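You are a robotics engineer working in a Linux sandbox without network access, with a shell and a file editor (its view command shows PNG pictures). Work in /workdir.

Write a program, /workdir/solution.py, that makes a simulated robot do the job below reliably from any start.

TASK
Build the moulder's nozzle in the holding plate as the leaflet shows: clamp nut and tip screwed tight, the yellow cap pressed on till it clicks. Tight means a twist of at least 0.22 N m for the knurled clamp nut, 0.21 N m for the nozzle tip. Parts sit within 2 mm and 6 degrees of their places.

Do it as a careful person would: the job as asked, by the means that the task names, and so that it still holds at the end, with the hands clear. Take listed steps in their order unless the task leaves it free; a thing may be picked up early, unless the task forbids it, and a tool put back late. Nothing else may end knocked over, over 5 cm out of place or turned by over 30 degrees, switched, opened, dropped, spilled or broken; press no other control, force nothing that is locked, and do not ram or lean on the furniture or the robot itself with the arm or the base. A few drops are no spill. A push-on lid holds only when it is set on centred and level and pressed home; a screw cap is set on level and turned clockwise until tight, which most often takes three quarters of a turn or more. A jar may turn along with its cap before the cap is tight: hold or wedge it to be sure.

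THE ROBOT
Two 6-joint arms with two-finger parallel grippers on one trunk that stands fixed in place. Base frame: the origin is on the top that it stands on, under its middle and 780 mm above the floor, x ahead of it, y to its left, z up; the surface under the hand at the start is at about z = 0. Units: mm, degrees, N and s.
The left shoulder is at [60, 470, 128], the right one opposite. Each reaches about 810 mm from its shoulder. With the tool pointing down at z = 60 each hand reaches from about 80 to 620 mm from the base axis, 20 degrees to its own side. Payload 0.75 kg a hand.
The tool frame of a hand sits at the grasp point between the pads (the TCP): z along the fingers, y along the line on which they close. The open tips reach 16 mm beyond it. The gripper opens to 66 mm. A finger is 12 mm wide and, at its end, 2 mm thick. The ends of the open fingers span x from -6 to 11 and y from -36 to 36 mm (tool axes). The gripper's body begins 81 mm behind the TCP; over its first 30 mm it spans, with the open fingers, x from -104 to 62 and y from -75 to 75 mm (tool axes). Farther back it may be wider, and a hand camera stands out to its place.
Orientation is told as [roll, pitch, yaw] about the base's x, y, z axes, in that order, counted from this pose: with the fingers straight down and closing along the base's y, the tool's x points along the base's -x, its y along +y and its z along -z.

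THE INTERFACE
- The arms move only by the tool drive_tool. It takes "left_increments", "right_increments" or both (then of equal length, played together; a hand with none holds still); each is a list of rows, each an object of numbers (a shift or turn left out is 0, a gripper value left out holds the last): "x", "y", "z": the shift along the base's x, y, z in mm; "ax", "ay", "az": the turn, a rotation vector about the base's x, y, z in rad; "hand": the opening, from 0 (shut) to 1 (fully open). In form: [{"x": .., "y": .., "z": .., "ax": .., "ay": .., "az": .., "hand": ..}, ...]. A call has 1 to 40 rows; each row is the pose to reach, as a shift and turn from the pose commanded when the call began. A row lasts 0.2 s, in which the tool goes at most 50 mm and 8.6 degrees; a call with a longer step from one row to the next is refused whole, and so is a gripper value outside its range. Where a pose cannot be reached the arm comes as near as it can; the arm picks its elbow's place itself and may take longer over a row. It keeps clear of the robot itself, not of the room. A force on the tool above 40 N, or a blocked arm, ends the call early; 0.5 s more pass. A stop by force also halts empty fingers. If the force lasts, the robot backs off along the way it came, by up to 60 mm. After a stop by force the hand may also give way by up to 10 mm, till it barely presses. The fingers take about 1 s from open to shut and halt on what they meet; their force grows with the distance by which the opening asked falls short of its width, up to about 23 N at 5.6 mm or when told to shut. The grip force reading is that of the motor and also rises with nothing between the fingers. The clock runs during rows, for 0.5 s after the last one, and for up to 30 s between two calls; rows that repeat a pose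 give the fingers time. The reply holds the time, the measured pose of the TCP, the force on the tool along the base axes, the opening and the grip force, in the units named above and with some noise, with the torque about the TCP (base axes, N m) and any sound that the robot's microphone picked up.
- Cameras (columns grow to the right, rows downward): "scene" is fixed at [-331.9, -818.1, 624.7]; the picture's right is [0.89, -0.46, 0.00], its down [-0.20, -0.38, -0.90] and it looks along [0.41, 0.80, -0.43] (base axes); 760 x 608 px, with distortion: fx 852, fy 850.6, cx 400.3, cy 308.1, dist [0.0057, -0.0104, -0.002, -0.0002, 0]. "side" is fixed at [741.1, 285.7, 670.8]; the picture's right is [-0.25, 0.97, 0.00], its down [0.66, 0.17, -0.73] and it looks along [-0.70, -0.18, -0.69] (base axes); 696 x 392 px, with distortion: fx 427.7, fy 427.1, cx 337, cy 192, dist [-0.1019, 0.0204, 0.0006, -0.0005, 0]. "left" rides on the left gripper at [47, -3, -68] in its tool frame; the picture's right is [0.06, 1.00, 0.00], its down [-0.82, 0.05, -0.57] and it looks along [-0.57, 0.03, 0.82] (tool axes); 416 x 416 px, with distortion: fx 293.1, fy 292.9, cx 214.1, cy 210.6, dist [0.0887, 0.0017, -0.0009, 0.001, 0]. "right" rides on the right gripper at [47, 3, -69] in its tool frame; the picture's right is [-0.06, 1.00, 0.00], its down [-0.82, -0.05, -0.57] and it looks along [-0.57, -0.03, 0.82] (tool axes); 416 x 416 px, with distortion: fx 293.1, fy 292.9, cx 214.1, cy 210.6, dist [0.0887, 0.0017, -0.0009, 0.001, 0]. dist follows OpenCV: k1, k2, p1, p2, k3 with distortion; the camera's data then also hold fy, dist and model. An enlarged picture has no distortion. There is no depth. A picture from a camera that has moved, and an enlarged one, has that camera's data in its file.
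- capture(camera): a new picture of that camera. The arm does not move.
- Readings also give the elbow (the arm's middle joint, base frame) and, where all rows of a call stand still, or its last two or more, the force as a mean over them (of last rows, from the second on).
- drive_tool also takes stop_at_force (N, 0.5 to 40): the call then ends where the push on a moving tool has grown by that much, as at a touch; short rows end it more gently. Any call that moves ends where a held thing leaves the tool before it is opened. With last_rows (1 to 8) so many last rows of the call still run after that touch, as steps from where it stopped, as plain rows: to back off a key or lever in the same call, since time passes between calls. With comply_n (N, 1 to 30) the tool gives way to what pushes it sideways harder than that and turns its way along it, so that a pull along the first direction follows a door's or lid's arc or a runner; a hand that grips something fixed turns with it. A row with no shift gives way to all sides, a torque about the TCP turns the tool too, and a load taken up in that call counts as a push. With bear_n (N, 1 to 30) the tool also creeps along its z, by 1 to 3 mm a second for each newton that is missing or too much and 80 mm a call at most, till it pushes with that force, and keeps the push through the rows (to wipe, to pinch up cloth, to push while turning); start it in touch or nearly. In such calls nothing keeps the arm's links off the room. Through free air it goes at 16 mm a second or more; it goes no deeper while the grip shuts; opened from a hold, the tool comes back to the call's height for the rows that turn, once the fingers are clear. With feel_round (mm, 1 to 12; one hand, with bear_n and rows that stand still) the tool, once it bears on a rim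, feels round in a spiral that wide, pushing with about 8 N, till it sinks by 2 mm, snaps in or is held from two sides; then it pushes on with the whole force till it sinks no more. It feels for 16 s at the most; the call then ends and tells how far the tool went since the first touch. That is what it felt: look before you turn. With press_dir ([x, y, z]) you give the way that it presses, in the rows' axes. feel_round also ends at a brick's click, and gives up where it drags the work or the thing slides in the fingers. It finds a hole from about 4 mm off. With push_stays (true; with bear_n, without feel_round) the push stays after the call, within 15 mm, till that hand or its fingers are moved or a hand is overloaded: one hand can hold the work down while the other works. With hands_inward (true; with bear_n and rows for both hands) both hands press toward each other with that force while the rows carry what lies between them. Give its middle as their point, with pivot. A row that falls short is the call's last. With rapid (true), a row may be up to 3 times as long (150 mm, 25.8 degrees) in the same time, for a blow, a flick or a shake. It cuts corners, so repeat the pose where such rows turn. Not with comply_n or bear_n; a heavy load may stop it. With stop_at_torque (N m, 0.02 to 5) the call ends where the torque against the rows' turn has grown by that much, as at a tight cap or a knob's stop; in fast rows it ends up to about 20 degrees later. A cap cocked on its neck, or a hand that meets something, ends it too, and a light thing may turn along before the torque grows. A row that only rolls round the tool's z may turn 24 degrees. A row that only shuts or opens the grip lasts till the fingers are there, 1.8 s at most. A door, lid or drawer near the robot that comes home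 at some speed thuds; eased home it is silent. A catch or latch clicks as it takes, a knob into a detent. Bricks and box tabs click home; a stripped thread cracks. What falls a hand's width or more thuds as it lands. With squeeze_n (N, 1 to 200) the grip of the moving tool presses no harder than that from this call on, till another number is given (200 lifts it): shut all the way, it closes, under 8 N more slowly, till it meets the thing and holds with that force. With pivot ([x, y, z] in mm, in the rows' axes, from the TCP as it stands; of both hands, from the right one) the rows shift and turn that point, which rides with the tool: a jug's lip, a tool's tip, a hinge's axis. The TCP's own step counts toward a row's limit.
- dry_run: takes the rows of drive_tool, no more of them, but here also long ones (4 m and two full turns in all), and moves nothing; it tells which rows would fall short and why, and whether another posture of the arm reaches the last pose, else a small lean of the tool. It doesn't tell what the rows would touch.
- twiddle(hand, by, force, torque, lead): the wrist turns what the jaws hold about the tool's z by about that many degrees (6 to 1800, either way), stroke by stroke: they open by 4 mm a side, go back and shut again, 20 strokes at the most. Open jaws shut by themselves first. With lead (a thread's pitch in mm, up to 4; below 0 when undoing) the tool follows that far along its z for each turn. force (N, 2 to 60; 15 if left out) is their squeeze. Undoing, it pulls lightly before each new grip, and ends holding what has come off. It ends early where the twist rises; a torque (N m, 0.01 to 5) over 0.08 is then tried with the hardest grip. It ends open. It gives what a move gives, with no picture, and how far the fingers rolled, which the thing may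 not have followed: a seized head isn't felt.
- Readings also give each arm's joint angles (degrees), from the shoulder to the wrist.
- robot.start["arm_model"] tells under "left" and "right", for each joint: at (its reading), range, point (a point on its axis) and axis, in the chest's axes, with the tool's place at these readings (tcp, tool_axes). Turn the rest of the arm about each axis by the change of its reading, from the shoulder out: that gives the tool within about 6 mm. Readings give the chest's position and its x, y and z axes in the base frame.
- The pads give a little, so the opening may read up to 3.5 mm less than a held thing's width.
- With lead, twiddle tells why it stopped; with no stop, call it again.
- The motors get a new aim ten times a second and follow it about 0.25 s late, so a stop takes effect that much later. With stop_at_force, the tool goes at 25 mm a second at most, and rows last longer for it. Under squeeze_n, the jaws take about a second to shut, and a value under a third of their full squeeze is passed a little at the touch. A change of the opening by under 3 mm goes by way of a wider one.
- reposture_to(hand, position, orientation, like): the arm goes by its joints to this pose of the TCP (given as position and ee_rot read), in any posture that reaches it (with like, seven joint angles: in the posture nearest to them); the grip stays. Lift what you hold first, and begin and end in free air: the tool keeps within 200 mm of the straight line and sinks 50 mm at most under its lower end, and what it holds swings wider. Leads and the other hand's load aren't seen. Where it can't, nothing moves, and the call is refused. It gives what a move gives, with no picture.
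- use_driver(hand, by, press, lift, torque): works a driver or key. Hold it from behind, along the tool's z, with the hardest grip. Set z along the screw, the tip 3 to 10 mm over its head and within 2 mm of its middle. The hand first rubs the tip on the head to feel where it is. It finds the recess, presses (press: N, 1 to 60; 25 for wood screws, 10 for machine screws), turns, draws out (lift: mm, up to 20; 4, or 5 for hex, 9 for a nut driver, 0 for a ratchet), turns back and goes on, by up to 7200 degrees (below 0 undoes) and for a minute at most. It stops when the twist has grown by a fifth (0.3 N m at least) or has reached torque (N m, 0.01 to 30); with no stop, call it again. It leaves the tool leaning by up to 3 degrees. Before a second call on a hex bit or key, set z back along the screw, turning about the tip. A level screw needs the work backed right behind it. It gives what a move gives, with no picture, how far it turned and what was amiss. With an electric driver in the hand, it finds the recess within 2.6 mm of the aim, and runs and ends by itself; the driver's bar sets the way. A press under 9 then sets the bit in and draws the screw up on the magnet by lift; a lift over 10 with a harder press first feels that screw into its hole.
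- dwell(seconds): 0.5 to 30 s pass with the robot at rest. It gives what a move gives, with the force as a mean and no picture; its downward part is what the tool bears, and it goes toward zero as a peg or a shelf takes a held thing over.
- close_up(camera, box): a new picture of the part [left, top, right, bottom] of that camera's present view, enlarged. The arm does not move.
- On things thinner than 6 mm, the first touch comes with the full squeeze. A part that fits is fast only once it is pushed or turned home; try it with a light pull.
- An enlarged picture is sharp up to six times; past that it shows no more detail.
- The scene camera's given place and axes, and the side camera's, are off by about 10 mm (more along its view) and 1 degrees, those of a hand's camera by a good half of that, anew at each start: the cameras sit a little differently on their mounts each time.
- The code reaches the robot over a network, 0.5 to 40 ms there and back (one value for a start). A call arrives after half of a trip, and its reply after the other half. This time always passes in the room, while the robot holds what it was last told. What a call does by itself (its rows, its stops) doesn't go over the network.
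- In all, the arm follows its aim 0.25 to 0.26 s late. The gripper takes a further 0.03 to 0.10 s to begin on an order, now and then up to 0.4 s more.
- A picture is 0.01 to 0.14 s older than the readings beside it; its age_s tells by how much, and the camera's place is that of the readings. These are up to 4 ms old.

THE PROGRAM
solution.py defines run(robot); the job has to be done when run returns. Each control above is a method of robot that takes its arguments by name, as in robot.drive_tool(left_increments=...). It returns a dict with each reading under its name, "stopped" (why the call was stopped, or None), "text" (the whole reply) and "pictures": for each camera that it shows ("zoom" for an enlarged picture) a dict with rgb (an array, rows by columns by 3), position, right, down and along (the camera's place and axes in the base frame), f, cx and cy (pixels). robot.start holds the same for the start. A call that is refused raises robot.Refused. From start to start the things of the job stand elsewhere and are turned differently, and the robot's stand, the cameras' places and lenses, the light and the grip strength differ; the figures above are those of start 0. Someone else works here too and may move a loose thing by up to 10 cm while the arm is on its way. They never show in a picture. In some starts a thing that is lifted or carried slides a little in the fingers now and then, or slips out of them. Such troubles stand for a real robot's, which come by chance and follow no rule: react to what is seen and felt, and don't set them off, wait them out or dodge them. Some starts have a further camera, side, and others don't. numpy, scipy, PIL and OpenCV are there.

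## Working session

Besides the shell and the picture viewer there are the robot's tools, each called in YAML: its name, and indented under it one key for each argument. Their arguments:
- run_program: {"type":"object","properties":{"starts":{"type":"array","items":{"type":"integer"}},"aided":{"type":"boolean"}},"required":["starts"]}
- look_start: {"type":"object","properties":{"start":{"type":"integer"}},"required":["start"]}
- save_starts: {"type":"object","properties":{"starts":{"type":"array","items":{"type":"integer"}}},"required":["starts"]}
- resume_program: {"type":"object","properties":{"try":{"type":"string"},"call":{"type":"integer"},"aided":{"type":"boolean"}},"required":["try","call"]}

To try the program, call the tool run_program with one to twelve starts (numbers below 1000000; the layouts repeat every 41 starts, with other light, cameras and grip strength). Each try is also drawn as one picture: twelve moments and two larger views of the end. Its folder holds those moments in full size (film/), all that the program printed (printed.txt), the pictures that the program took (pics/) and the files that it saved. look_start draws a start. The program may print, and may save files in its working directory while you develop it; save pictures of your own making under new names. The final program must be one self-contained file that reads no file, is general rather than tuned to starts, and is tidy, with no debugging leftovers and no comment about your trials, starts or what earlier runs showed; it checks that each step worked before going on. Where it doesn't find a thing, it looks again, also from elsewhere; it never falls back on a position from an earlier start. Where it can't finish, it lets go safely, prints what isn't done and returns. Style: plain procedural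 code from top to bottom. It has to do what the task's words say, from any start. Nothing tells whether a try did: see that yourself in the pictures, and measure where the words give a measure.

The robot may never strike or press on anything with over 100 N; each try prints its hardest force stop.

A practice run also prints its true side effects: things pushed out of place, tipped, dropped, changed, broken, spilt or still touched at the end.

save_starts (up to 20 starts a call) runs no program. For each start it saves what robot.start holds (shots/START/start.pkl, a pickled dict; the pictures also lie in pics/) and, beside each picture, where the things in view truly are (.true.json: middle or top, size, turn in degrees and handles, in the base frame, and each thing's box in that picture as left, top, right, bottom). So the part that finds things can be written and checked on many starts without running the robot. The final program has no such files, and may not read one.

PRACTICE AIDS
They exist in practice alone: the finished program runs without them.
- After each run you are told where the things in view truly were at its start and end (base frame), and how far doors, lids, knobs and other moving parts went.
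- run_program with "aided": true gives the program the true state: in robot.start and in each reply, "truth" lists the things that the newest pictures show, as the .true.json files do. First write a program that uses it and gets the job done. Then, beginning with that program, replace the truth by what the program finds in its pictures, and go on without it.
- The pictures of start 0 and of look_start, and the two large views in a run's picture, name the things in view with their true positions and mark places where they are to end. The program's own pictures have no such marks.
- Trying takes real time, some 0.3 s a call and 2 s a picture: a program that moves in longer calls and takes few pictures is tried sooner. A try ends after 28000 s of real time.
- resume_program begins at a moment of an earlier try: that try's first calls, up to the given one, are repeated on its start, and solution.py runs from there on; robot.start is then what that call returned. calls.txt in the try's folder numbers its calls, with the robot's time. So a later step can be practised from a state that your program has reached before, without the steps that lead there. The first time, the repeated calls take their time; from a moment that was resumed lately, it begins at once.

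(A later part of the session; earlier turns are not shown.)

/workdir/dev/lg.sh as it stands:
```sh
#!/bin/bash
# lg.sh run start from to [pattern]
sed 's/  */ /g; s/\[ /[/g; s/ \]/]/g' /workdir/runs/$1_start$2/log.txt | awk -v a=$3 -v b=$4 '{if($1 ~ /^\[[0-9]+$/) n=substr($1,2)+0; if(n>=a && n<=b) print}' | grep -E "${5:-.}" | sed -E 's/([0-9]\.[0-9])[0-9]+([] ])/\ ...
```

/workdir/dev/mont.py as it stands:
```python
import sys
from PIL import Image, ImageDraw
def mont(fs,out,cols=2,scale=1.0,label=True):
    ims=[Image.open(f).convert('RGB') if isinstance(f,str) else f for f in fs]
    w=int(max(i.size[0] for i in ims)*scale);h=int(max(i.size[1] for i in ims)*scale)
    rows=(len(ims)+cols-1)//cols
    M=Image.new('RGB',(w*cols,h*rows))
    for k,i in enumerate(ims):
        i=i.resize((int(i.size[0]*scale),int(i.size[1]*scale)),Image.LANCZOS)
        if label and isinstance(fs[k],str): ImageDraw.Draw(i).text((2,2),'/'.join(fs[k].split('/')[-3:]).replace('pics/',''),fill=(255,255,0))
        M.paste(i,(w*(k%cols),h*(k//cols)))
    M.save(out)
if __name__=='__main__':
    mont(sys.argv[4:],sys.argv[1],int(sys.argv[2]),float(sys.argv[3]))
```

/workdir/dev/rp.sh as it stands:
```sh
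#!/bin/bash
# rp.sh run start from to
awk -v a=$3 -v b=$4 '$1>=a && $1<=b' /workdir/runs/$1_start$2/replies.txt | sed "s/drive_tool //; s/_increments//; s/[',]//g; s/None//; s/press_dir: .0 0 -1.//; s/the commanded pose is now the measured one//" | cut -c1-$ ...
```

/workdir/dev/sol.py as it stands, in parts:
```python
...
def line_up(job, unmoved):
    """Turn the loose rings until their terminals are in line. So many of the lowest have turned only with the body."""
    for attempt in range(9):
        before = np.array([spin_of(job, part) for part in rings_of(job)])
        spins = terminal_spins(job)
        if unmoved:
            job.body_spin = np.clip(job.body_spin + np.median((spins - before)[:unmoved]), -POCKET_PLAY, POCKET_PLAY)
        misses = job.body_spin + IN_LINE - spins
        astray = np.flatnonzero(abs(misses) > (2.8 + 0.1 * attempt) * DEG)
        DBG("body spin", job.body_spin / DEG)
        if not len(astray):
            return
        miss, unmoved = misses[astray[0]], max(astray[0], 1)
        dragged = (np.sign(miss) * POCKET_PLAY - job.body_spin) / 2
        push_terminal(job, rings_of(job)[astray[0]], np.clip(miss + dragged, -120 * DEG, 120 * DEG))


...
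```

run_program:
  starts: [42,44,65,51,68,61,46,47,48,93,55,69]
  aided: true

```text
start 42: the program ran to its end; ended at 807 s after 407 calls; force stops 0; side effects: none; picture: runs/029_start42/film.png
truly, at the start (base frame, mm): holding plate middle [261.0, 5.0, 16.0], turned -93.0 degrees; nozzle body middle [350.0, -130.0, 72.0], turned -90.0 degrees; melt filter middle [175.0, 45.0, 8.0], turned 126.0 degrees; mixing element middle [189.0, -125.0, 17.0], turned -90.0 degrees; mixing element middle [259.0, -229.0, 17.0], turned -90.0 degrees; mixing element middle [364.0, -24.0, 9.0], turned 71.0 degrees; mixing element middle [135.0, 120.0, 9.0], turned -79.0 degrees; insulating ring middle [216.0, 169.0, 13.0], turned 164.0 degrees; heater band middle [216.0, 243.0, 18.0], turned 0.0 degrees; heater band middle [288.0, 243.0, 18.0], turned 0.0 degrees; sensor ring middle [301.0, 126.0, 13.0], turned -174.0 degrees; heater band middle [350.0, 262.0, 18.0], turned 113.0 degrees; copper sealing ring middle [295.0, -119.0, 12.0], turned 58.0 degrees; knurled clamp nut middle [360.0, 145.0, 14.0], turned -90.0 degrees; nozzle tip middle [70.0, -214.0, 18.0], turned 24.0 degrees; tip cap middle [175.0, -48.0, 8.0], turned 83.0 degrees
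truly, at the end (base frame, mm): holding plate middle [261.0, 5.0, 16.0], turned -93.0 degrees; nozzle body middle [261.0, 5.0, 84.0], turned -156.0 degrees; melt filter middle [175.0, 45.0, 8.0], turned 126.0 degrees; mixing element middle [189.0, -125.0, 17.0], turned -90.0 degrees; mixing element middle [259.0, -229.0, 17.0], turned -90.0 degrees; mixing element middle [364.0, -24.0, 9.0], turned 71.0 degrees; mixing element middle [135.0, 120.0, 9.0], turned -79.0 degrees; insulating ring middle [262.0, 5.0, 42.0], turned -132.0 degrees; heater band middle [266.0, 5.0, 106.0], turned -96.0 degrees; heater band middle [266.0, 5.0, 77.0], turned -97.0 degrees; sensor ring middle [267.0, 4.0, 91.0], turned -96.0 degrees; heater band middle [266.0, 4.0, 57.0], turned -96.0 degrees; copper sealing ring middle [295.0, -119.0, 12.0], turned 58.0 degrees; knurled clamp nut middle [261.0, 5.0, 122.0], turned 6.0 degrees; nozzle tip middle [70.0, -214.0, 18.0], turned 24.0 degrees; tip cap middle [175.0, -48.0, 8.0], turned 83.0 degrees
The nozzle is built.

start 44: the program ran to its end; ended at 1065 s after 528 calls; force stops 0; side effects: none; picture: runs/029_start44/film.png
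truly, at the start (base frame, mm): holding plate middle [302.0, 14.0, 16.0], turned -180.0 degrees; nozzle body middle [176.0, -218.0, 72.0], turned -71.0 degrees; melt filter middle [81.0, 212.0, 8.0], turned -91.0 degrees; mixing element middle [98.0, 158.0, 9.0], turned -62.0 degrees; mixing element middle [31.0, -101.0, 9.0], turned 136.0 degrees; mixing element middle [219.0, -171.0, 17.0], turned 73.0 degrees; mixing element middle [235.0, -108.0, 17.0], turned 2.0 degrees; insulating ring middle [223.0, 172.0, 13.0], turned 125.0 degrees; heater band middle [216.0, 243.0, 18.0], turned 0.0 degrees; heater band middle [230.0, 345.0, 10.0], turned -142.0 degrees; sensor ring middle [290.0, 139.0, 13.0], turned 180.0 degrees; heater band middle [323.0, 251.0, 18.0], turned -119.0 degrees; copper sealing ring middle [302.0, -188.0, 12.0], turned -4.0 degrees; knurled clamp nut middle [360.0, 145.0, 14.0], turned -90.0 degrees; nozzle tip middle [347.0, -104.0, 26.0], turned 18.0 degrees; tip cap middle [254.0, -270.0, 16.0], turned -80.0 degrees
truly, at the end (base frame, mm): holding plate middle [302.0, 14.0, 16.0], turned -180.0 degrees; nozzle body middle [302.0, 14.0, 84.0], turned 177.0 degrees; melt filter middle [81.0, 212.0, 8.0], turned -91.0 degrees; mixing element middle [98.0, 158.0, 9.0], turned -62.0 degrees; mixing element middle [31.0, -101.0, 9.0], turned 136.0 degrees; mixing element middle [219.0, -171.0, 17.0], turned 73.0 degrees; mixing element middle [235.0, -108.0, 17.0], turned 2.0 degrees; insulating ring middle [302.0, 14.0, 42.0], turned 125.0 degrees; heater band middle [303.0, 9.0, 106.0], turned 178.0 degrees; heater band middle [303.0, 8.0, 77.0], turned -179.0 degrees; sensor ring middle [303.0, 8.0, 91.0], turned 180.0 degrees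; heater band middle [303.0, 9.0, 57.0], turned 178.0 degrees; copper sealing ring middle [302.0, -188.0, 12.0], turned -4.0 degrees; knurled clamp nut middle [302.0, 14.0, 122.0], turned -74.0 degrees; nozzle tip middle [347.0, -104.0, 26.0], turned 18.0 degrees; tip cap middle [254.0, -270.0, 16.0], turned -80.0 degrees
The nozzle is built.

start 65: the program ran to its end; ended at 720 s after 344 calls; force stops 0; side effects: none; picture: runs/029_start65/film.png
truly, at the start (base frame, mm): holding plate middle [291.0, 8.0, 16.0], turned -89.0 degrees; nozzle body middle [163.0, -65.0, 64.0], turned -8.0 degrees; melt filter middle [186.0, -9.0, 8.0], turned 89.0 degrees; mixing element middle [164.0, -288.0, 9.0], turned 80.0 degrees; mixing element middle [358.0, -261.0, 17.0], turned -1.0 degrees; mixing element middle [306.0, -177.0, 17.0], turned -62.0 degrees; mixing element middle [343.0, -129.0, 17.0], turned -143.0 degrees; insulating ring middle [218.0, 161.0, 13.0], turned -37.0 degrees; heater band middle [212.0, 319.0, 10.0], turned 162.0 degrees; heater band middle [220.0, 237.0, 18.0], turned -133.0 degrees; sensor ring middle [290.0, 139.0, 13.0], turned -180.0 degrees; heater band middle [353.0, 264.0, 18.0], turned 62.0 degrees; copper sealing ring middle [280.0, -124.0, 12.0], turned 140.0 degrees; knurled clamp nut middle [360.0, 145.0, 14.0], turned -90.0 degrees; nozzle tip middle [42.0, -120.0, 18.0], turned 47.0 degrees; tip cap middle [76.0, -185.0, 8.0], turned -6.0 degrees
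truly, at the end (base frame, mm): holding plate middle [291.0, 8.0, 16.0], turned -89.0 degrees; nozzle body middle [291.0, 8.0, 84.0], turned -152.0 degrees; melt filter middle [186.0, -9.0, 8.0], turned 89.0 degrees; mixing element middle [164.0, -288.0, 9.0], turned 80.0 degrees; mixing element middle [358.0, -261.0, 17.0], turned -1.0 degrees; mixing element middle [306.0, -177.0, 17.0], turned -62.0 degrees; mixing element middle [343.0, -129.0, 17.0], turned -143.0 degrees; insulating ring middle [292.0, 8.0, 42.0], turned -98.0 degrees; heater band middle [296.0, 7.0, 57.0], turned -90.0 degrees; heater band middle [296.0, 7.0, 77.0], turned -90.0 degrees; sensor ring middle [297.0, 8.0, 91.0], turned -94.0 degrees; heater band middle [296.0, 8.0, 106.0], turned -95.0 degrees; copper sealing ring middle [280.0, -124.0, 12.0], turned 140.0 degrees; knurled clamp nut middle [291.0, 8.0, 122.0], turned 104.0 degrees; nozzle tip middle [42.0, -120.0, 18.0], turned 47.0 degrees; tip cap middle [76.0, -185.0, 8.0], turned -6.0 degrees
The nozzle is built.

start 51: the program ran to its end; ended at 621 s after 300 calls; force stops 0; side effects: none; picture: runs/029_start51/film.png
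truly, at the start (base frame, mm): holding plate middle [302.0, 3.0, 16.0], turned -89.0 degrees; nozzle body middle [234.0, -259.0, 72.0], turned -171.0 degrees; melt filter middle [256.0, -127.0, 16.0], turned -23.0 degrees; mixing element middle [41.0, -243.0, 9.0], turned 55.0 degrees; mixing element middle [126.0, 6.0, 9.0], turned 45.0 degrees; mixing element middle [389.0, -225.0, 17.0], turned 39.0 degrees; mixing element middle [344.0, -208.0, 17.0], turned -122.0 degrees; insulating ring middle [226.0, 176.0, 13.0], turned -37.0 degrees; heater band middle [216.0, 243.0, 18.0], turned 0.0 degrees; heater band middle [218.0, 332.0, 10.0], turned 37.0 degrees; sensor ring middle [290.0, 139.0, 13.0], turned 180.0 degrees; heater band middle [335.0, 246.0, 18.0], turned 141.0 degrees; copper sealing ring middle [103.0, -230.0, 4.0], turned -154.0 degrees; knurled clamp nut middle [360.0, 145.0, 14.0], turned -90.0 degrees; nozzle tip middle [98.0, -100.0, 18.0], turned 62.0 degrees; tip cap middle [304.0, -259.0, 16.0], turned 73.0 degrees
truly, at the end (base frame, mm): holding plate middle [302.0, 3.0, 16.0], turned -89.0 degrees; nozzle body middle [303.0, 3.0, 84.0], turned 88.0 degrees; melt filter middle [256.0, -127.0, 16.0], turned -23.0 degrees; mixing element middle [41.0, -243.0, 9.0], turned 55.0 degrees; mixing element middle [126.0, 6.0, 9.0], turned 45.0 degrees; mixing element middle [389.0, -225.0, 17.0], turned 39.0 degrees; mixing element middle [344.0, -208.0, 17.0], turned -122.0 degrees; insulating ring middle [303.0, 3.0, 42.0], turned -171.0 degrees; heater band middle [307.0, 3.0, 106.0], turned -93.0 degrees; heater band middle [307.0, 4.0, 77.0], turned -91.0 degrees; sensor ring middle [308.0, 3.0, 91.0], turned -91.0 degrees; heater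 band middle [308.0, 3.0, 57.0], turned -89.0 degrees; copper sealing ring middle [103.0, -230.0, 4.0], turned -154.0 degrees; knurled clamp nut middle [303.0, 3.0, 122.0], turned 5.0 degrees; nozzle tip middle [98.0, -100.0, 18.0], turned 62.0 degrees; tip cap middle [304.0, -259.0, 16.0], turned 73.0 degrees
The nozzle is built.

start 68: the program ran to its end; ended at 626 s after 303 calls; force stops 0; side effects: none; picture: runs/029_start68/film.png
truly, at the start (base frame, mm): holding plate middle [285.0, 0.0, 16.0], turned -90.0 degrees; nozzle body middle [293.0, -136.0, 72.0], turned 175.0 degrees; melt filter middle [68.0, 229.0, 8.0], turned -160.0 degrees; mixing element middle [144.0, -34.0, 9.0], turned 172.0 degrees; mixing element middle [132.0, 92.0, 9.0], turned 17.0 degrees; mixing element middle [262.0, -233.0, 17.0], turned -138.0 degrees; mixing element middle [145.0, 6.0, 9.0], turned 7.0 degrees; insulating ring middle [226.0, 111.0, 13.0], turned 126.0 degrees; heater band middle [215.0, 269.0, 18.0], turned -138.0 degrees; heater band middle [288.0, 243.0, 18.0], turned 0.0 degrees; sensor ring middle [290.0, 139.0, 13.0], turned 180.0 degrees; heater band middle [360.0, 243.0, 18.0], turned 0.0 degrees; copper sealing ring middle [202.0, 5.0, 4.0], turned -180.0 degrees; knurled clamp nut middle [350.0, 165.0, 14.0], turned -16.0 degrees; nozzle tip middle [369.0, -166.0, 26.0], turned 8.0 degrees; tip cap middle [231.0, -165.0, 16.0], turned -34.0 degrees
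truly, at the end (base frame, mm): holding plate middle [285.0, 0.0, 16.0], turned -90.0 degrees; nozzle body middle [285.0, 0.0, 84.0], turned 87.0 degrees; melt filter middle [68.0, 229.0, 8.0], turned -160.0 degrees; mixing element middle [144.0, -34.0, 9.0], turned 172.0 degrees; mixing element middle [132.0, 92.0, 9.0], turned 17.0 degrees; mixing element middle [262.0, -233.0, 17.0], turned -138.0 degrees; mixing element middle [145.0, 6.0, 9.0], turned 7.0 degrees; insulating ring middle [285.0, 0.0, 42.0], turned 7.0 degrees; heater band middle [290.0, 0.0, 57.0], turned -89.0 degrees; heater band middle [290.0, 0.0, 77.0], turned -90.0 degrees; sensor ring middle [291.0, -1.0, 91.0], turned -89.0 degrees; heater band middle [290.0, 0.0, 106.0], turned -91.0 degrees; copper sealing ring middle [202.0, 5.0, 4.0], turned -180.0 degrees; knurled clamp nut middle [285.0, 0.0, 122.0], turned -44.0 degrees; nozzle tip middle [369.0, -166.0, 26.0], turned 8.0 degrees; tip cap middle [231.0, -165.0, 16.0], turned -34.0 degrees
The nozzle is built.

start 61: the program ran to its end; ended at 728 s after 356 calls; force stops 0; side effects: none; picture: runs/029_start61/film.png
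truly, at the start (base frame, mm): holding plate middle [317.0, 0.0, 16.0], turned -92.0 degrees; nozzle body middle [197.0, -261.0, 72.0], turned 59.0 degrees; melt filter middle [135.0, 100.0, 8.0], turned -18.0 degrees; mixing element middle [263.0, -279.0, 17.0], turned 90.0 degrees; mixing element middle [319.0, -252.0, 17.0], turned 108.0 degrees; mixing element middle [119.0, -72.0, 9.0], turned 175.0 degrees; mixing element middle [188.0, -76.0, 8.0], turned 1.0 degrees; insulating ring middle [220.0, 145.0, 13.0], turned -90.0 degrees; heater band middle [217.0, 262.0, 18.0], turned -70.0 degrees; heater band middle [288.0, 243.0, 18.0], turned 0.0 degrees; sensor ring middle [290.0, 139.0, 13.0], turned -180.0 degrees; heater band middle [360.0, 243.0, 18.0], turned 0.0 degrees; copper sealing ring middle [264.0, -187.0, 12.0], turned 50.0 degrees; knurled clamp nut middle [355.0, 179.0, 14.0], turned 87.0 degrees; nozzle tip middle [388.0, -192.0, 26.0], turned 163.0 degrees; tip cap middle [304.0, -112.0, 16.0], turned -144.0 degrees
truly, at the end (base frame, mm): holding plate middle [317.0, 0.0, 16.0], turned -92.0 degrees; nozzle body middle [317.0, 0.0, 84.0], turned -35.0 degrees; melt filter middle [135.0, 100.0, 8.0], turned -18.0 degrees; mixing element middle [263.0, -279.0, 17.0], turned 90.0 degrees; mixing element middle [319.0, -252.0, 17.0], turned 108.0 degrees; mixing element middle [119.0, -72.0, 9.0], turned 175.0 degrees; mixing element middle [188.0, -76.0, 8.0], turned 1.0 degrees; insulating ring middle [318.0, -1.0, 42.0], turned 11.0 degrees; heater band middle [322.0, -1.0, 57.0], turned -92.0 degrees; heater band middle [322.0, -1.0, 77.0], turned -91.0 degrees; sensor ring middle [323.0, -1.0, 91.0], turned -90.0 degrees; heater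 band middle [322.0, -1.0, 106.0], turned -91.0 degrees; copper sealing ring middle [264.0, -187.0, 12.0], turned 50.0 degrees; knurled clamp nut middle [317.0, 0.0, 122.0], turned -171.0 degrees; nozzle tip middle [388.0, -192.0, 26.0], turned 163.0 degrees; tip cap middle [304.0, -112.0, 16.0], turned -144.0 degrees
The nozzle is built.

start 46: the program ran to its end; ended at 542 s after 252 calls; force stops 0; side effects: none; picture: runs/029_start46/film.png
truly, at the start (base frame, mm): holding plate middle [285.0, 100.0, 16.0], turned -90.0 degrees; nozzle body middle [134.0, -176.0, 64.0], turned 178.0 degrees; melt filter middle [176.0, 73.0, 8.0], turned -12.0 degrees; mixing element middle [315.0, -75.0, 17.0], turned -4.0 degrees; mixing element middle [42.0, 154.0, 9.0], turned -165.0 degrees; mixing element middle [130.0, 12.0, 9.0], turned 117.0 degrees; mixing element middle [204.0, 2.0, 17.0], turned -146.0 degrees; insulating ring middle [214.0, 206.0, 13.0], turned 82.0 degrees; heater band middle [234.0, 439.0, 10.0], turned -109.0 degrees; heater band middle [254.0, 323.0, 18.0], turned -94.0 degrees; sensor ring middle [290.0, 239.0, 13.0], turned 180.0 degrees; heater band middle [350.0, 295.0, 18.0], turned -84.0 degrees; copper sealing ring middle [387.0, -167.0, 12.0], turned -144.0 degrees; knurled clamp nut middle [346.0, 215.0, 14.0], turned 92.0 degrees; nozzle tip middle [91.0, 116.0, 18.0], turned -41.0 degrees; tip cap middle [219.0, -133.0, 16.0], turned 163.0 degrees
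truly, at the end (base frame, mm): holding plate middle [285.0, 100.0, 16.0], turned -90.0 degrees; nozzle body middle [285.0, 100.0, 84.0], turned -33.0 degrees; melt filter middle [176.0, 73.0, 8.0], turned -12.0 degrees; mixing element middle [315.0, -75.0, 17.0], turned -4.0 degrees; mixing element middle [42.0, 154.0, 9.0], turned -165.0 degrees; mixing element middle [130.0, 12.0, 9.0], turned 117.0 degrees; mixing element middle [204.0, 2.0, 17.0], turned -146.0 degrees; insulating ring middle [214.0, 206.0, 13.0], turned 82.0 degrees; heater band middle [234.0, 439.0, 10.0], turned -109.0 degrees; heater band middle [254.0, 323.0, 18.0], turned -94.0 degrees; sensor ring middle [290.0, 239.0, 13.0], turned 180.0 degrees; heater band middle [350.0, 295.0, 18.0], turned -84.0 degrees; copper sealing ring middle [387.0, -167.0, 12.0], turned -144.0 degrees; knurled clamp nut middle [346.0, 215.0, 14.0], turned 92.0 degrees; nozzle tip middle [285.0, 100.0, 156.0], turned -14.0 degrees; tip cap middle [285.0, 100.0, 172.0], turned -15.0 degrees
nozzle tip: it slipped out of the fingers
tip cap: it slipped out of the fingers
The nozzle is built.

start 47: the program ran to its end; ended at 524 s after 234 calls; force stops 0; side effects: none; picture: runs/029_start47/film.png
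truly, at the start (base frame, mm): holding plate middle [279.0, 102.0, 16.0], turned -89.0 degrees; nozzle body middle [126.0, 146.0, 64.0], turned -58.0 degrees; melt filter middle [186.0, 201.0, 16.0], turned 41.0 degrees; mixing element middle [128.0, 224.0, 9.0], turned -47.0 degrees; mixing element middle [415.0, -38.0, 8.0], turned 93.0 degrees; mixing element middle [405.0, -81.0, 8.0], turned 90.0 degrees; mixing element middle [340.0, -141.0, 17.0], turned 116.0 degrees; insulating ring middle [234.0, 283.0, 13.0], turned 93.0 degrees; heater band middle [216.0, 343.0, 18.0], turned 0.0 degrees; heater band middle [288.0, 343.0, 18.0], turned 0.0 degrees; sensor ring middle [285.0, 219.0, 13.0], turned -63.0 degrees; heater band middle [360.0, 343.0, 18.0], turned 0.0 degrees; copper sealing ring middle [178.0, -51.0, 12.0], turned 66.0 degrees; knurled clamp nut middle [360.0, 245.0, 14.0], turned -90.0 degrees; nozzle tip middle [161.0, -139.0, 23.0], turned 107.0 degrees; tip cap middle [65.0, 73.0, 8.0], turned -10.0 degrees
truly, at the end (base frame, mm): holding plate middle [279.0, 102.0, 16.0], turned -89.0 degrees; nozzle body middle [279.0, 102.0, 84.0], turned -29.0 degrees; melt filter middle [186.0, 201.0, 16.0], turned 41.0 degrees; mixing element middle [128.0, 224.0, 9.0], turned -47.0 degrees; mixing element middle [415.0, -38.0, 8.0], turned 93.0 degrees; mixing element middle [405.0, -81.0, 8.0], turned 90.0 degrees; mixing element middle [340.0, -141.0, 17.0], turned 116.0 degrees; insulating ring middle [234.0, 283.0, 13.0], turned 93.0 degrees; heater band middle [216.0, 343.0, 18.0], turned 0.0 degrees; heater band middle [288.0, 343.0, 18.0], turned 0.0 degrees; sensor ring middle [285.0, 219.0, 13.0], turned -63.0 degrees; heater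 band middle [360.0, 343.0, 18.0], turned 0.0 degrees; copper sealing ring middle [165.0, -37.0, 9.0], turned 69.0 degrees; knurled clamp nut middle [360.0, 245.0, 14.0], turned -90.0 degrees; nozzle tip middle [279.0, 102.0, 156.0], turned 30.0 degrees; tip cap middle [279.0, 102.0, 172.0], turned 74.0 degrees
nozzle tip: it slipped out of the fingers
tip cap: it slipped out of the fingers
The nozzle is built.

start 48: the program ran to its end; ended at 517 s after 237 calls; force stops 0; side effects: none; picture: runs/029_start48/film.png
truly, at the start (base frame, mm): holding plate middle [285.0, 0.0, 16.0], turned -90.0 degrees; nozzle body middle [81.0, -179.0, 64.0], turned -125.0 degrees; melt filter middle [102.0, 127.0, 8.0], turned -96.0 degrees; mixing element middle [296.0, -109.0, 17.0], turned 40.0 degrees; mixing element middle [156.0, -183.0, 8.0], turned -90.0 degrees; mixing element middle [406.0, -161.0, 8.0], turned 105.0 degrees; mixing element middle [365.0, 21.0, 9.0], turned -171.0 degrees; insulating ring middle [228.0, 340.0, 5.0], turned -80.0 degrees; heater band middle [224.0, 223.0, 18.0], turned 43.0 degrees; heater band middle [288.0, 217.0, 18.0], turned -3.0 degrees; sensor ring middle [290.0, 139.0, 13.0], turned 180.0 degrees; heater band middle [360.0, 243.0, 18.0], turned 0.0 degrees; copper sealing ring middle [288.0, -205.0, 12.0], turned -94.0 degrees; knurled clamp nut middle [360.0, 145.0, 14.0], turned -90.0 degrees; nozzle tip middle [181.0, 3.0, 18.0], turned -117.0 degrees; tip cap middle [409.0, -251.0, 8.0], turned -105.0 degrees
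truly, at the end (base frame, mm): holding plate middle [285.0, 0.0, 16.0], turned -90.0 degrees; nozzle body middle [285.0, 0.0, 84.0], turned 87.0 degrees; melt filter middle [102.0, 127.0, 8.0], turned -96.0 degrees; mixing element middle [296.0, -109.0, 17.0], turned 40.0 degrees; mixing element middle [156.0, -183.0, 8.0], turned -90.0 degrees; mixing element middle [406.0, -161.0, 8.0], turned 105.0 degrees; mixing element middle [365.0, 21.0, 9.0], turned -171.0 degrees; insulating ring middle [228.0, 340.0, 5.0], turned -80.0 degrees; heater band middle [224.0, 223.0, 18.0], turned 43.0 degrees; heater band middle [288.0, 217.0, 18.0], turned -3.0 degrees; sensor ring middle [290.0, 139.0, 13.0], turned 180.0 degrees; heater band middle [360.0, 243.0, 18.0], turned 0.0 degrees; copper sealing ring middle [288.0, -205.0, 12.0], turned -94.0 degrees; knurled clamp nut middle [360.0, 145.0, 14.0], turned -90.0 degrees; nozzle tip middle [285.0, 0.0, 156.0], turned 148.0 degrees; tip cap middle [285.0, 0.0, 172.0], turned 3.0 degrees
nozzle tip: it slipped out of the fingers
tip cap: it slipped out of the fingers
The nozzle is built.

start 93: the program ran to its end; ended at 769 s after 336 calls; force stops 1, the hardest at 40 N; side effects: none; picture: runs/029_start93/film.png
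truly, at the start (base frame, mm): holding plate middle [313.0, 5.0, 16.0], turned -92.0 degrees; nozzle body middle [89.0, -119.0, 15.0], turned -107.0 degrees; melt filter middle [352.0, -133.0, 16.0], turned 45.0 degrees; mixing element middle [115.0, -57.0, 9.0], turned -116.0 degrees; mixing element middle [173.0, -297.0, 9.0], turned 10.0 degrees; mixing element middle [196.0, -224.0, 17.0], turned -72.0 degrees; mixing element middle [120.0, 3.0, 9.0], turned -76.0 degrees; insulating ring middle [220.0, 145.0, 13.0], turned -90.0 degrees; heater band middle [217.0, 297.0, 15.0], turned 88.0 degrees; heater band middle [288.0, 243.0, 18.0], turned 0.0 degrees; sensor ring middle [291.0, 136.0, 13.0], turned 8.0 degrees; heater band middle [360.0, 243.0, 18.0], turned 0.0 degrees; copper sealing ring middle [283.0, -177.0, 12.0], turned 69.0 degrees; knurled clamp nut middle [360.0, 145.0, 14.0], turned -90.0 degrees; nozzle tip middle [231.0, -167.0, 26.0], turned 167.0 degrees; tip cap middle [377.0, -263.0, 16.0], turned 44.0 degrees
truly, at the end (base frame, mm): holding plate middle [313.0, 5.0, 16.0], turned -92.0 degrees; nozzle body middle [313.0, 5.0, 84.0], turned 85.0 degrees; melt filter middle [352.0, -133.0, 16.0], turned 45.0 degrees; mixing element middle [115.0, -57.0, 9.0], turned -116.0 degrees; mixing element middle [173.0, -297.0, 9.0], turned 10.0 degrees; mixing element middle [197.0, -227.0, 17.0], turned -72.0 degrees; mixing element middle [120.0, 3.0, 9.0], turned -76.0 degrees; insulating ring middle [220.0, 145.0, 13.0], turned -90.0 degrees; heater band middle [217.0, 297.0, 15.0], turned 88.0 degrees; heater band middle [288.0, 243.0, 18.0], turned 0.0 degrees; sensor ring middle [291.0, 136.0, 13.0], turned 8.0 degrees; heater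 band middle [360.0, 243.0, 18.0], turned 0.0 degrees; copper sealing ring middle [283.0, -178.0, 12.0], turned 69.0 degrees; knurled clamp nut middle [360.0, 145.0, 14.0], turned -90.0 degrees; nozzle tip middle [313.0, 5.0, 156.0], turned -136.0 degrees; tip cap middle [313.0, 5.0, 172.0], turned 41.0 degrees
nozzle body: the nozzle isn't where it was
nozzle tip: it slipped out of the fingers
nozzle tip: the fingers didn't get hold of it
tip cap: it slipped out of the fingers
The nozzle is built.

start 55: the program ran to its end; ended at 764 s after 335 calls; force stops 0; side effects: none; picture: runs/029_start55/film.png
truly, at the start (base frame, mm): holding plate middle [285.0, 0.0, 16.0], turned -90.0 degrees; nozzle body middle [436.0, -280.0, 38.0], turned -148.0 degrees; melt filter middle [76.0, -108.0, 8.0], turned 36.0 degrees; mixing element middle [327.0, -99.0, 17.0], turned 60.0 degrees; mixing element middle [251.0, -141.0, 17.0], turned -87.0 degrees; mixing element middle [88.0, 60.0, 9.0], turned 4.0 degrees; mixing element middle [332.0, -142.0, 17.0], turned -34.0 degrees; insulating ring middle [223.0, 118.0, 13.0], turned 39.0 degrees; heater band middle [216.0, 243.0, 18.0], turned 0.0 degrees; heater band middle [288.0, 243.0, 18.0], turned 0.0 degrees; sensor ring middle [290.0, 139.0, 13.0], turned 180.0 degrees; heater band middle [360.0, 243.0, 18.0], turned 0.0 degrees; copper sealing ring middle [140.0, -135.0, 4.0], turned 121.0 degrees; knurled clamp nut middle [360.0, 145.0, 14.0], turned -90.0 degrees; nozzle tip middle [114.0, 106.0, 18.0], turned -91.0 degrees; tip cap middle [370.0, 3.0, 8.0], turned 45.0 degrees
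truly, at the end (base frame, mm): holding plate middle [285.0, 0.0, 16.0], turned -90.0 degrees; nozzle body middle [285.0, 0.0, 84.0], turned -93.0 degrees; melt filter middle [76.0, -108.0, 8.0], turned 36.0 degrees; mixing element middle [327.0, -99.0, 17.0], turned 60.0 degrees; mixing element middle [251.0, -141.0, 17.0], turned -87.0 degrees; mixing element middle [88.0, 60.0, 9.0], turned 4.0 degrees; mixing element middle [332.0, -142.0, 17.0], turned -34.0 degrees; insulating ring middle [222.0, 130.0, 13.0], turned 25.0 degrees; heater band middle [216.0, 243.0, 18.0], turned 0.0 degrees; heater band middle [288.0, 243.0, 18.0], turned 0.0 degrees; sensor ring middle [290.0, 139.0, 13.0], turned 180.0 degrees; heater band middle [360.0, 243.0, 18.0], turned 0.0 degrees; copper sealing ring middle [140.0, -135.0, 4.0], turned 121.0 degrees; knurled clamp nut middle [360.0, 145.0, 14.0], turned -90.0 degrees; nozzle tip middle [285.0, 0.0, 156.0], turned -95.0 degrees; tip cap middle [285.0, 0.0, 172.0], turned -7.0 degrees
nozzle tip: it slipped out of the fingers
tip cap: it slipped out of the fingers
The nozzle is built.

start 69: the program ran to its end; ended at 1186 s after 457 calls; force stops 0; side effects: none; picture: runs/029_start69/film.png
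truly, at the start (base frame, mm): holding plate middle [321.0, 4.0, 16.0], turned -87.0 degrees; nozzle body middle [80.0, 93.0, 15.0], turned 5.0 degrees; melt filter middle [176.0, -39.0, 8.0], turned 178.0 degrees; mixing element middle [232.0, -273.0, 17.0], turned -119.0 degrees; mixing element middle [412.0, -125.0, 8.0], turned -87.0 degrees; mixing element middle [117.0, -107.0, 9.0], turned 68.0 degrees; mixing element middle [352.0, -194.0, 17.0], turned 55.0 degrees; insulating ring middle [220.0, 145.0, 13.0], turned -90.0 degrees; heater band middle [218.0, 220.0, 18.0], turned -105.0 degrees; heater band middle [288.0, 243.0, 18.0], turned 0.0 degrees; sensor ring middle [283.0, 155.0, 13.0], turned -83.0 degrees; heater band middle [360.0, 243.0, 18.0], turned 0.0 degrees; copper sealing ring middle [266.0, -150.0, 12.0], turned -100.0 degrees; knurled clamp nut middle [360.0, 145.0, 14.0], turned -90.0 degrees; nozzle tip middle [192.0, -141.0, 26.0], turned 32.0 degrees; tip cap middle [79.0, -68.0, 8.0], turned 152.0 degrees
truly, at the end (base frame, mm): holding plate middle [321.0, 4.0, 16.0], turned -87.0 degrees; nozzle body middle [328.0, 9.0, 86.0], turned -28.0 degrees; melt filter middle [179.0, -37.0, 8.0], turned 178.0 degrees; mixing element middle [232.0, -273.0, 17.0], turned -119.0 degrees; mixing element middle [412.0, -125.0, 8.0], turned -87.0 degrees; mixing element middle [117.0, -107.0, 9.0], turned 68.0 degrees; mixing element middle [352.0, -194.0, 17.0], turned 55.0 degrees; insulating ring middle [220.0, 145.0, 13.0], turned -90.0 degrees; heater band middle [218.0, 220.0, 18.0], turned -105.0 degrees; heater band middle [288.0, 243.0, 18.0], turned 0.0 degrees; sensor ring middle [283.0, 155.0, 13.0], turned -83.0 degrees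; heater band middle [360.0, 243.0, 18.0], turned 0.0 degrees; copper sealing ring middle [266.0, -150.0, 12.0], turned -100.0 degrees; knurled clamp nut middle [360.0, 145.0, 14.0], turned -90.0 degrees; nozzle tip middle [337.0, 15.0, 157.0], turned 151.0 degrees; tip cap middle [252.0, -41.0, 9.0], turned -61.0 degrees
nozzle tip: it slipped out of the fingers
tip cap: it slipped out of the fingers
tip cap: no hand can get at it
tip cap: no hand can get at it
tip cap: no hand can get at it
tip cap: no hand can get at it
tip cap: no hand can get at it
tip cap: no hand can get at it
tip cap: no hand can get at it
tip cap: no hand can get at it
tip cap: no hand can get at it
tip cap: no hand can get at it
tip cap: no hand can get at it
Stopped: the tip cap can't be put in its place. Not done: tip cap
```

```bash
cd /workdir; for s in 42 44 65 51 68 61; do echo -n "$s: "; dev/lg.sh 029 $s 0 2000 "CHECKPOINT (heater|sensor|knurled|copper)|spins.* 0$|body spin" | sed -E 's/^\[[0-9]+ [0-9]+s\] //; s/CHECKPOINT (.).*/|\1/; s/spins //; s/body spin /b/; s/\] 0$/]/; s/\.([0-9])[0-9]+/.\1/g' | tr '\n' ' '; echo; done; dev/lg.sh 029 65 335 350
```

```text
42: |h [-5.6] b0.0 [6.8] b3.0 |h [8.8 -6.1] b3.0 [3.3 -9.1] b-2.5 [1.8 -11.6] b-3.0 [0.3 0.3] b-3.0 |s [0.8 1.3 11.] b-2.2 [1.3 3.3 4.5] b-1.0 [0.8 2.3 -3.] b-1.7 [0.8 2.8 2.5] b-1.5 |h [-1.1 0.3 0.5 1.4] b-3.0 |k [-4.1 -2.1 -3. -1.5] |c 
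44: |h [7.7] b0.0 [3.7] b-3.0 [-1.7] b-3.0 |h [-1.2 0.3] b-2.5 |s [-0.7 0.3 -7.8] b-2.2 [-1.2 0.3 3.1] b-2.5 [-0.7 0.8 -2.8] b-2.0 [-0.7 0.3 2.1] b-2.2 |h [-1.2 0.8 2.1 -6.0] b-2.2 [-1.2 0.3 3.1 2.4] b-2.2 [-1.2 0.3 0.6 -13.0] b-2.2 [-0.7 0.8 1.6 -0.5] b-1.7 |k [-5.7 -4.1 -3.8 -5.5] [-0.2 1.8 2.1 -0.5] b2.7 [2.7 5.3 5.1 1.9] b3.0 [3.2 5.3 5.1 3.4] b3.0 [-1.7 0.3 0.1 -1.5] |c 
65: |h [8.4] b0.0 [2.4] b-3.0 [1.4] b-3.0 |h [1.4 12.4] b-3.0 [1.4 0.9] b-3.0 |s [1.4 1.4 -1.5] b-2.7 |h [2.4 1.9 -1.5 -56.7] b-2.2 [2.4 2.4 0.4 1.7] b-1.7 |k [-0.5 0.4 -2.0 -1.7] |c 
51: |h [2.9] b0.0 |h [3.4 -3.0] b0.5 [1.9 2.4] b-1.0 |s [2.9 0.4 2.2] b-1.5 |h [0.9 1.4 0.2 -7.6] b-3.0 [0.4 0.9 0.7 0.8] b-3.0 |k [-1.5 -1.0 -2.7 -2.6] |c 
68: |h [16.4] b0.0 [1.9] b-3.0 |h [2.4 2.3] b-2.5 |s [0.9 1.3 0.7] b-3.0 |h [0.9 1.3 0.7 2.2] b-3.0 [1.4 0.8 0.7 0.7] b-3.0 |k [0.4 0.3 -0.7 -0.2] |c 
61: |h [8.9] b0.0 [5.9] b-3.0 [3.9] b-3.0 [-0.0] b-3.0 |h [0.9 1.5] b-2.0 |s [0.9 1.5 13.7] b-2.0 [0.4 1.0 1.7] b-2.5 |h [0.9 1.5 2.2 1.6] b-2.0 |k [-0.0 0.0 2.2 0.6] |c 
[336 702s] nozzle l [0.7 0.6 0.4 0.3] [-0.83 -0.47 -0.8] -1.49
[336 702s] seat 0.49 [0.64 0.9 1.] 0.0
[338 707s] plate 0.74 [-1.17 0.6 -1.4] 0.55
[338 707s] nozzle l [0.4 0.5 0.8 0.7 0.2 0.1 0.4] [0.72 -0.42 0.2] -2.75
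[338 707s] spins [-0.53 0.43 0.4 -1.7] 1
[340 712s] plate 0.75 [-0.8 -0.93 -0.3] -1.11
[340 712s] nozzle l [0.3 0.6 0.5 0.3 0.2 0.4] [1.25 0.76 2.1] -0.93
[340 712s] spins [-0.53 0.43 -2.0 -1.7] 0
[341 713s] CHECKPOINT copper sealing ring
[342 714s] CHECKPOINT nozzle tip
[343 715s] CHECKPOINT tip cap
[344 720s] END cpu 130.42
```

```bash
cd /workdir; dev/lg.sh 029 69 40 400 "CHECK|WANT|grip [lr]|SETB|INJ|set down|depth|seat|caught|pressed|twists|settled" 125 | head -70
```

```text
[40 87s] CHECKPOINT nozzle body
[47 106s] WANT nozzle body [143.3 98.29 16.39] 91.6 0.37
[47 106s] grip left lean 63.0 0.89 room 5.63 4.5 0.5
[58 130s] settled [-0.69 0.19 6.4] 0.04
[60 134s] depth 6.69 0.1 
[66 140s] settled [-0.28 -0.77 6.7] 0.5
[68 144s] depth 9.71 0.0 
[73 154s] seat 0.42 [0.18 0.6 1.3] -0.95
[74 156s] CHECKPOINT melt filter
[75 157s] CHECKPOINT mixing element
[76 158s] CHECKPOINT mixing element
[77 159s] CHECKPOINT mixing element
[78 160s] CHECKPOINT mixing element
[79 161s] CHECKPOINT insulating ring
[80 162s] CHECKPOINT heater band
[81 163s] CHECKPOINT heater band
[82 164s] CHECKPOINT sensor ring
[83 165s] CHECKPOINT heater band
[84 166s] CHECKPOINT knurled clamp nut
[85 167s] CHECKPOINT copper sealing ring
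[86 168s] CHECKPOINT nozzle tip
[130 263s] WANT nozzle tip [190.7 -141.28 8.] 0.0 0.31
[130 263s] grip right lean 9.0 -0.16 room 8.18 0.7 0.01
[139 307s] INJECT drop [243.33 -84.19 111.8]
[141 310s] SETBACK it slipped out of the fingers
[194 460s] WANT nozzle tip [192.39 9.94 22.4] 119.6 0.58
[194 460s] grip right lean 81.0 0.99 room 8.17 4.5 0.5
[208 493s] settled [0.01 -0.7 3.06] 0.35
[210 496s] depth 4.2 0.0 
[216 512s] seat 0.53 [-0.17 -0.2 -0.6] 0.03
[262 620s] twists [0.0, 0.11, 0.31, 0.36, 0.37, 0.32, 0.5, 0.53]
[268 630s] seat 0.51 [-0.13 -0.0 0.4] 54.3
[269 632s] CHECKPOINT tip cap
[269 632s] WANT tip cap [78.72 -68.14 0.] 0.0 0.51
[269 632s] grip left lean 9.0 -0.16 room 9.0 0.51 0.23
[277 649s] INJECT drop [232.48 -24.45 105.6]
[279 652s] SETBACK it slipped out of the fingers
[308 731s] WANT tip cap [204.14 55.6 14.19] 178.5 0.61
[308 731s] grip left lean 126.0 0.81 room 8.52 6.2 3.29
[318 754s] set down [155.25 63.93 8.9] 90.0
[330 782s] WANT tip cap [157.03 59.98 8.6] 89.9 0.58
[330 782s] grip left lean 72.0 0.95 room 8.87 3.6 0.5
[344 812s] settled [0.5 0.44 3.87] 0.07
[346 815s] depth 23.74 0.0 thud
[347 818s] pressed 10 thud 65.99
[348 820s] pressed 16 thud 95.78
[349 823s] pressed 22 thud 95.34
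[355 836s] seat 0.02 [-0.55 0.7 -0.5] -0.0
[358 847s] seat 0.24 [-1.48 3.4 -5.3] -0.0
[360 853s] seat 0.03 [0.14 2.0 4.9] -0.0
[366 873s] caught 0.09 [-7.29 10.0 148.9] 7.52
```

```bash
cd /workdir; dev/lg.sh 029 69 330 356 . 125 | head -20; dev/rp.sh 029 69 338 352 170; cd dev; R=../runs; python3 mont.py a.png 4 0.8 $R/029_start69/fits/0268_*.jpg $R/029_start69/fits/034*_*.jpg $R/029_start65/fits/0338_*.jpg $R/029_start65/fits/0340_*.jpg
```

```text
[330 782s] inspect tip cap 0.58 [149.75 58.2 8.6] 89.92
[330 782s] WANT tip cap [157.03 59.98 8.6] 89.9 0.58
[330 782s] grip left lean 72.0 0.95 room 8.87 3.6 0.5
[333 792s] pick 0.70 [0.18 0.5 -0.9]
[334 794s] grip miss [-0.14 0.31 0.0]
[337 797s] load 0.68 k0 [-0.26 0.1 -0.9] [-1.7 -0.1 0.6] 17.0
[339 805s] load 0.68 k0 [-0.25 0.0 0.4] [-1.3 0.7 0.3] 17.0
[340 805s] nozzle l [0.3 0.1] [-9.02 -3.63 -0.4] -1.52
[344 812s] settled [0.5 0.44 3.87] 0.07
[345 814s] down 8.5 [0.5 -0.61 -6.71] 0.16
[346 815s] depth 23.74 0.0 thud
[347 818s] pressed 10 thud 65.99
[348 820s] pressed 16 thud 95.78
[349 823s] pressed 22 thud 95.34
[355 836s] nozzle l [0.2 0.1] [-4.57 0.46 0.8] -1.52
[355 836s] seat 0.02 [-0.55 0.7 -0.5] -0.0
338 805.0 {left: 34} ([308.6 -1.3 202.0] [0.7 72.8 -170.0] [-1.8 10.8 -0.2] [0.1 0.09 0.28] 17.0)  []
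341 807.3 {left: 7} ([297.5 -7.4 188.7] [1.4 72.4 -168.2] [-0.5 -1.0 2.8] [0.08 -0.16 0.18] 17.0)  []
342 808.8 {left: 5} ([297.3 -6.7 186.6] [-0.5 72.6 -170.2] [-1.3 -1.2 3.5] [0.1 -0.07 0.2] 17.0)  []
343 810.3 {left: 5} ([297.4 -5.8 186.0] [-0.9 72.7 -170.7] [0.6 -2.3 2.2] [0.08 -0.05 0.24] 17.0)  []
344 811.9 {left: 5} ([299.1 -5.2 187.3] [0.1 72.6 -169.5] [0.7 -1.1 2.8] [0.06 0.01 0.17] 17.0)  []
345 813.6 {left: 6} ([299.1 -6.3 176.7] [0.8 72.5 -168.8] [0.2 -2.3 2.3] [0.12 -0.15 0.18] 17.0)  []
346 815.3 {left: 6 bear_n: 3 } ([299.1 -6.2 159.6] [0.6 72.4 -169.1] [-0.6 -0.8 2.4] [0.05 -0.06 0.16] 17.0)  []
347 817.9 {left: 10 bear_n: 10 } ([298.6 -5.5 117.2] [0.7 72.1 -168.9] [-0.9 -1.5 2.8] [0.1 0.02 0.25] 17.0)  []
348 820.4 {left: 10 bear_n: 16 } ([293.2 -10.2 87.1] [0.8 72.9 -170.0] [-2.8 10.3 18.9] [-0.23 2.57 -0.7] 17.0)  []
349 822.9 {left: 10 bear_n: 22 } ([293.3 -11.5 87.5] [2.2 73.1 -168.8] [-3.1 10.2 25.9] [-0.35 3.16 -0.61] 17.0)  []
350 824.0 {left: 2} ([293.3 -12.0 87.5] [3.1 73.2 -167.9] [-2.3 5.1 22.6] [-0.21 2.98 -0.64] 32.0)  []
351 827.8 {left: 16} ([301.9 2.8 172.3] [-4.6 71.7 -172.4] [-0.4 -0.6 -3.8] [-0.07 -0.05 -0.26] 32.0)  []
352 829.5 {left: 6} ([299.4 -5.0 203.6] [0.3 72.7 -169.0] [0.0 -1.3 -4.3] [-0.03 0.11 -0.03] 32.0)  []
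```

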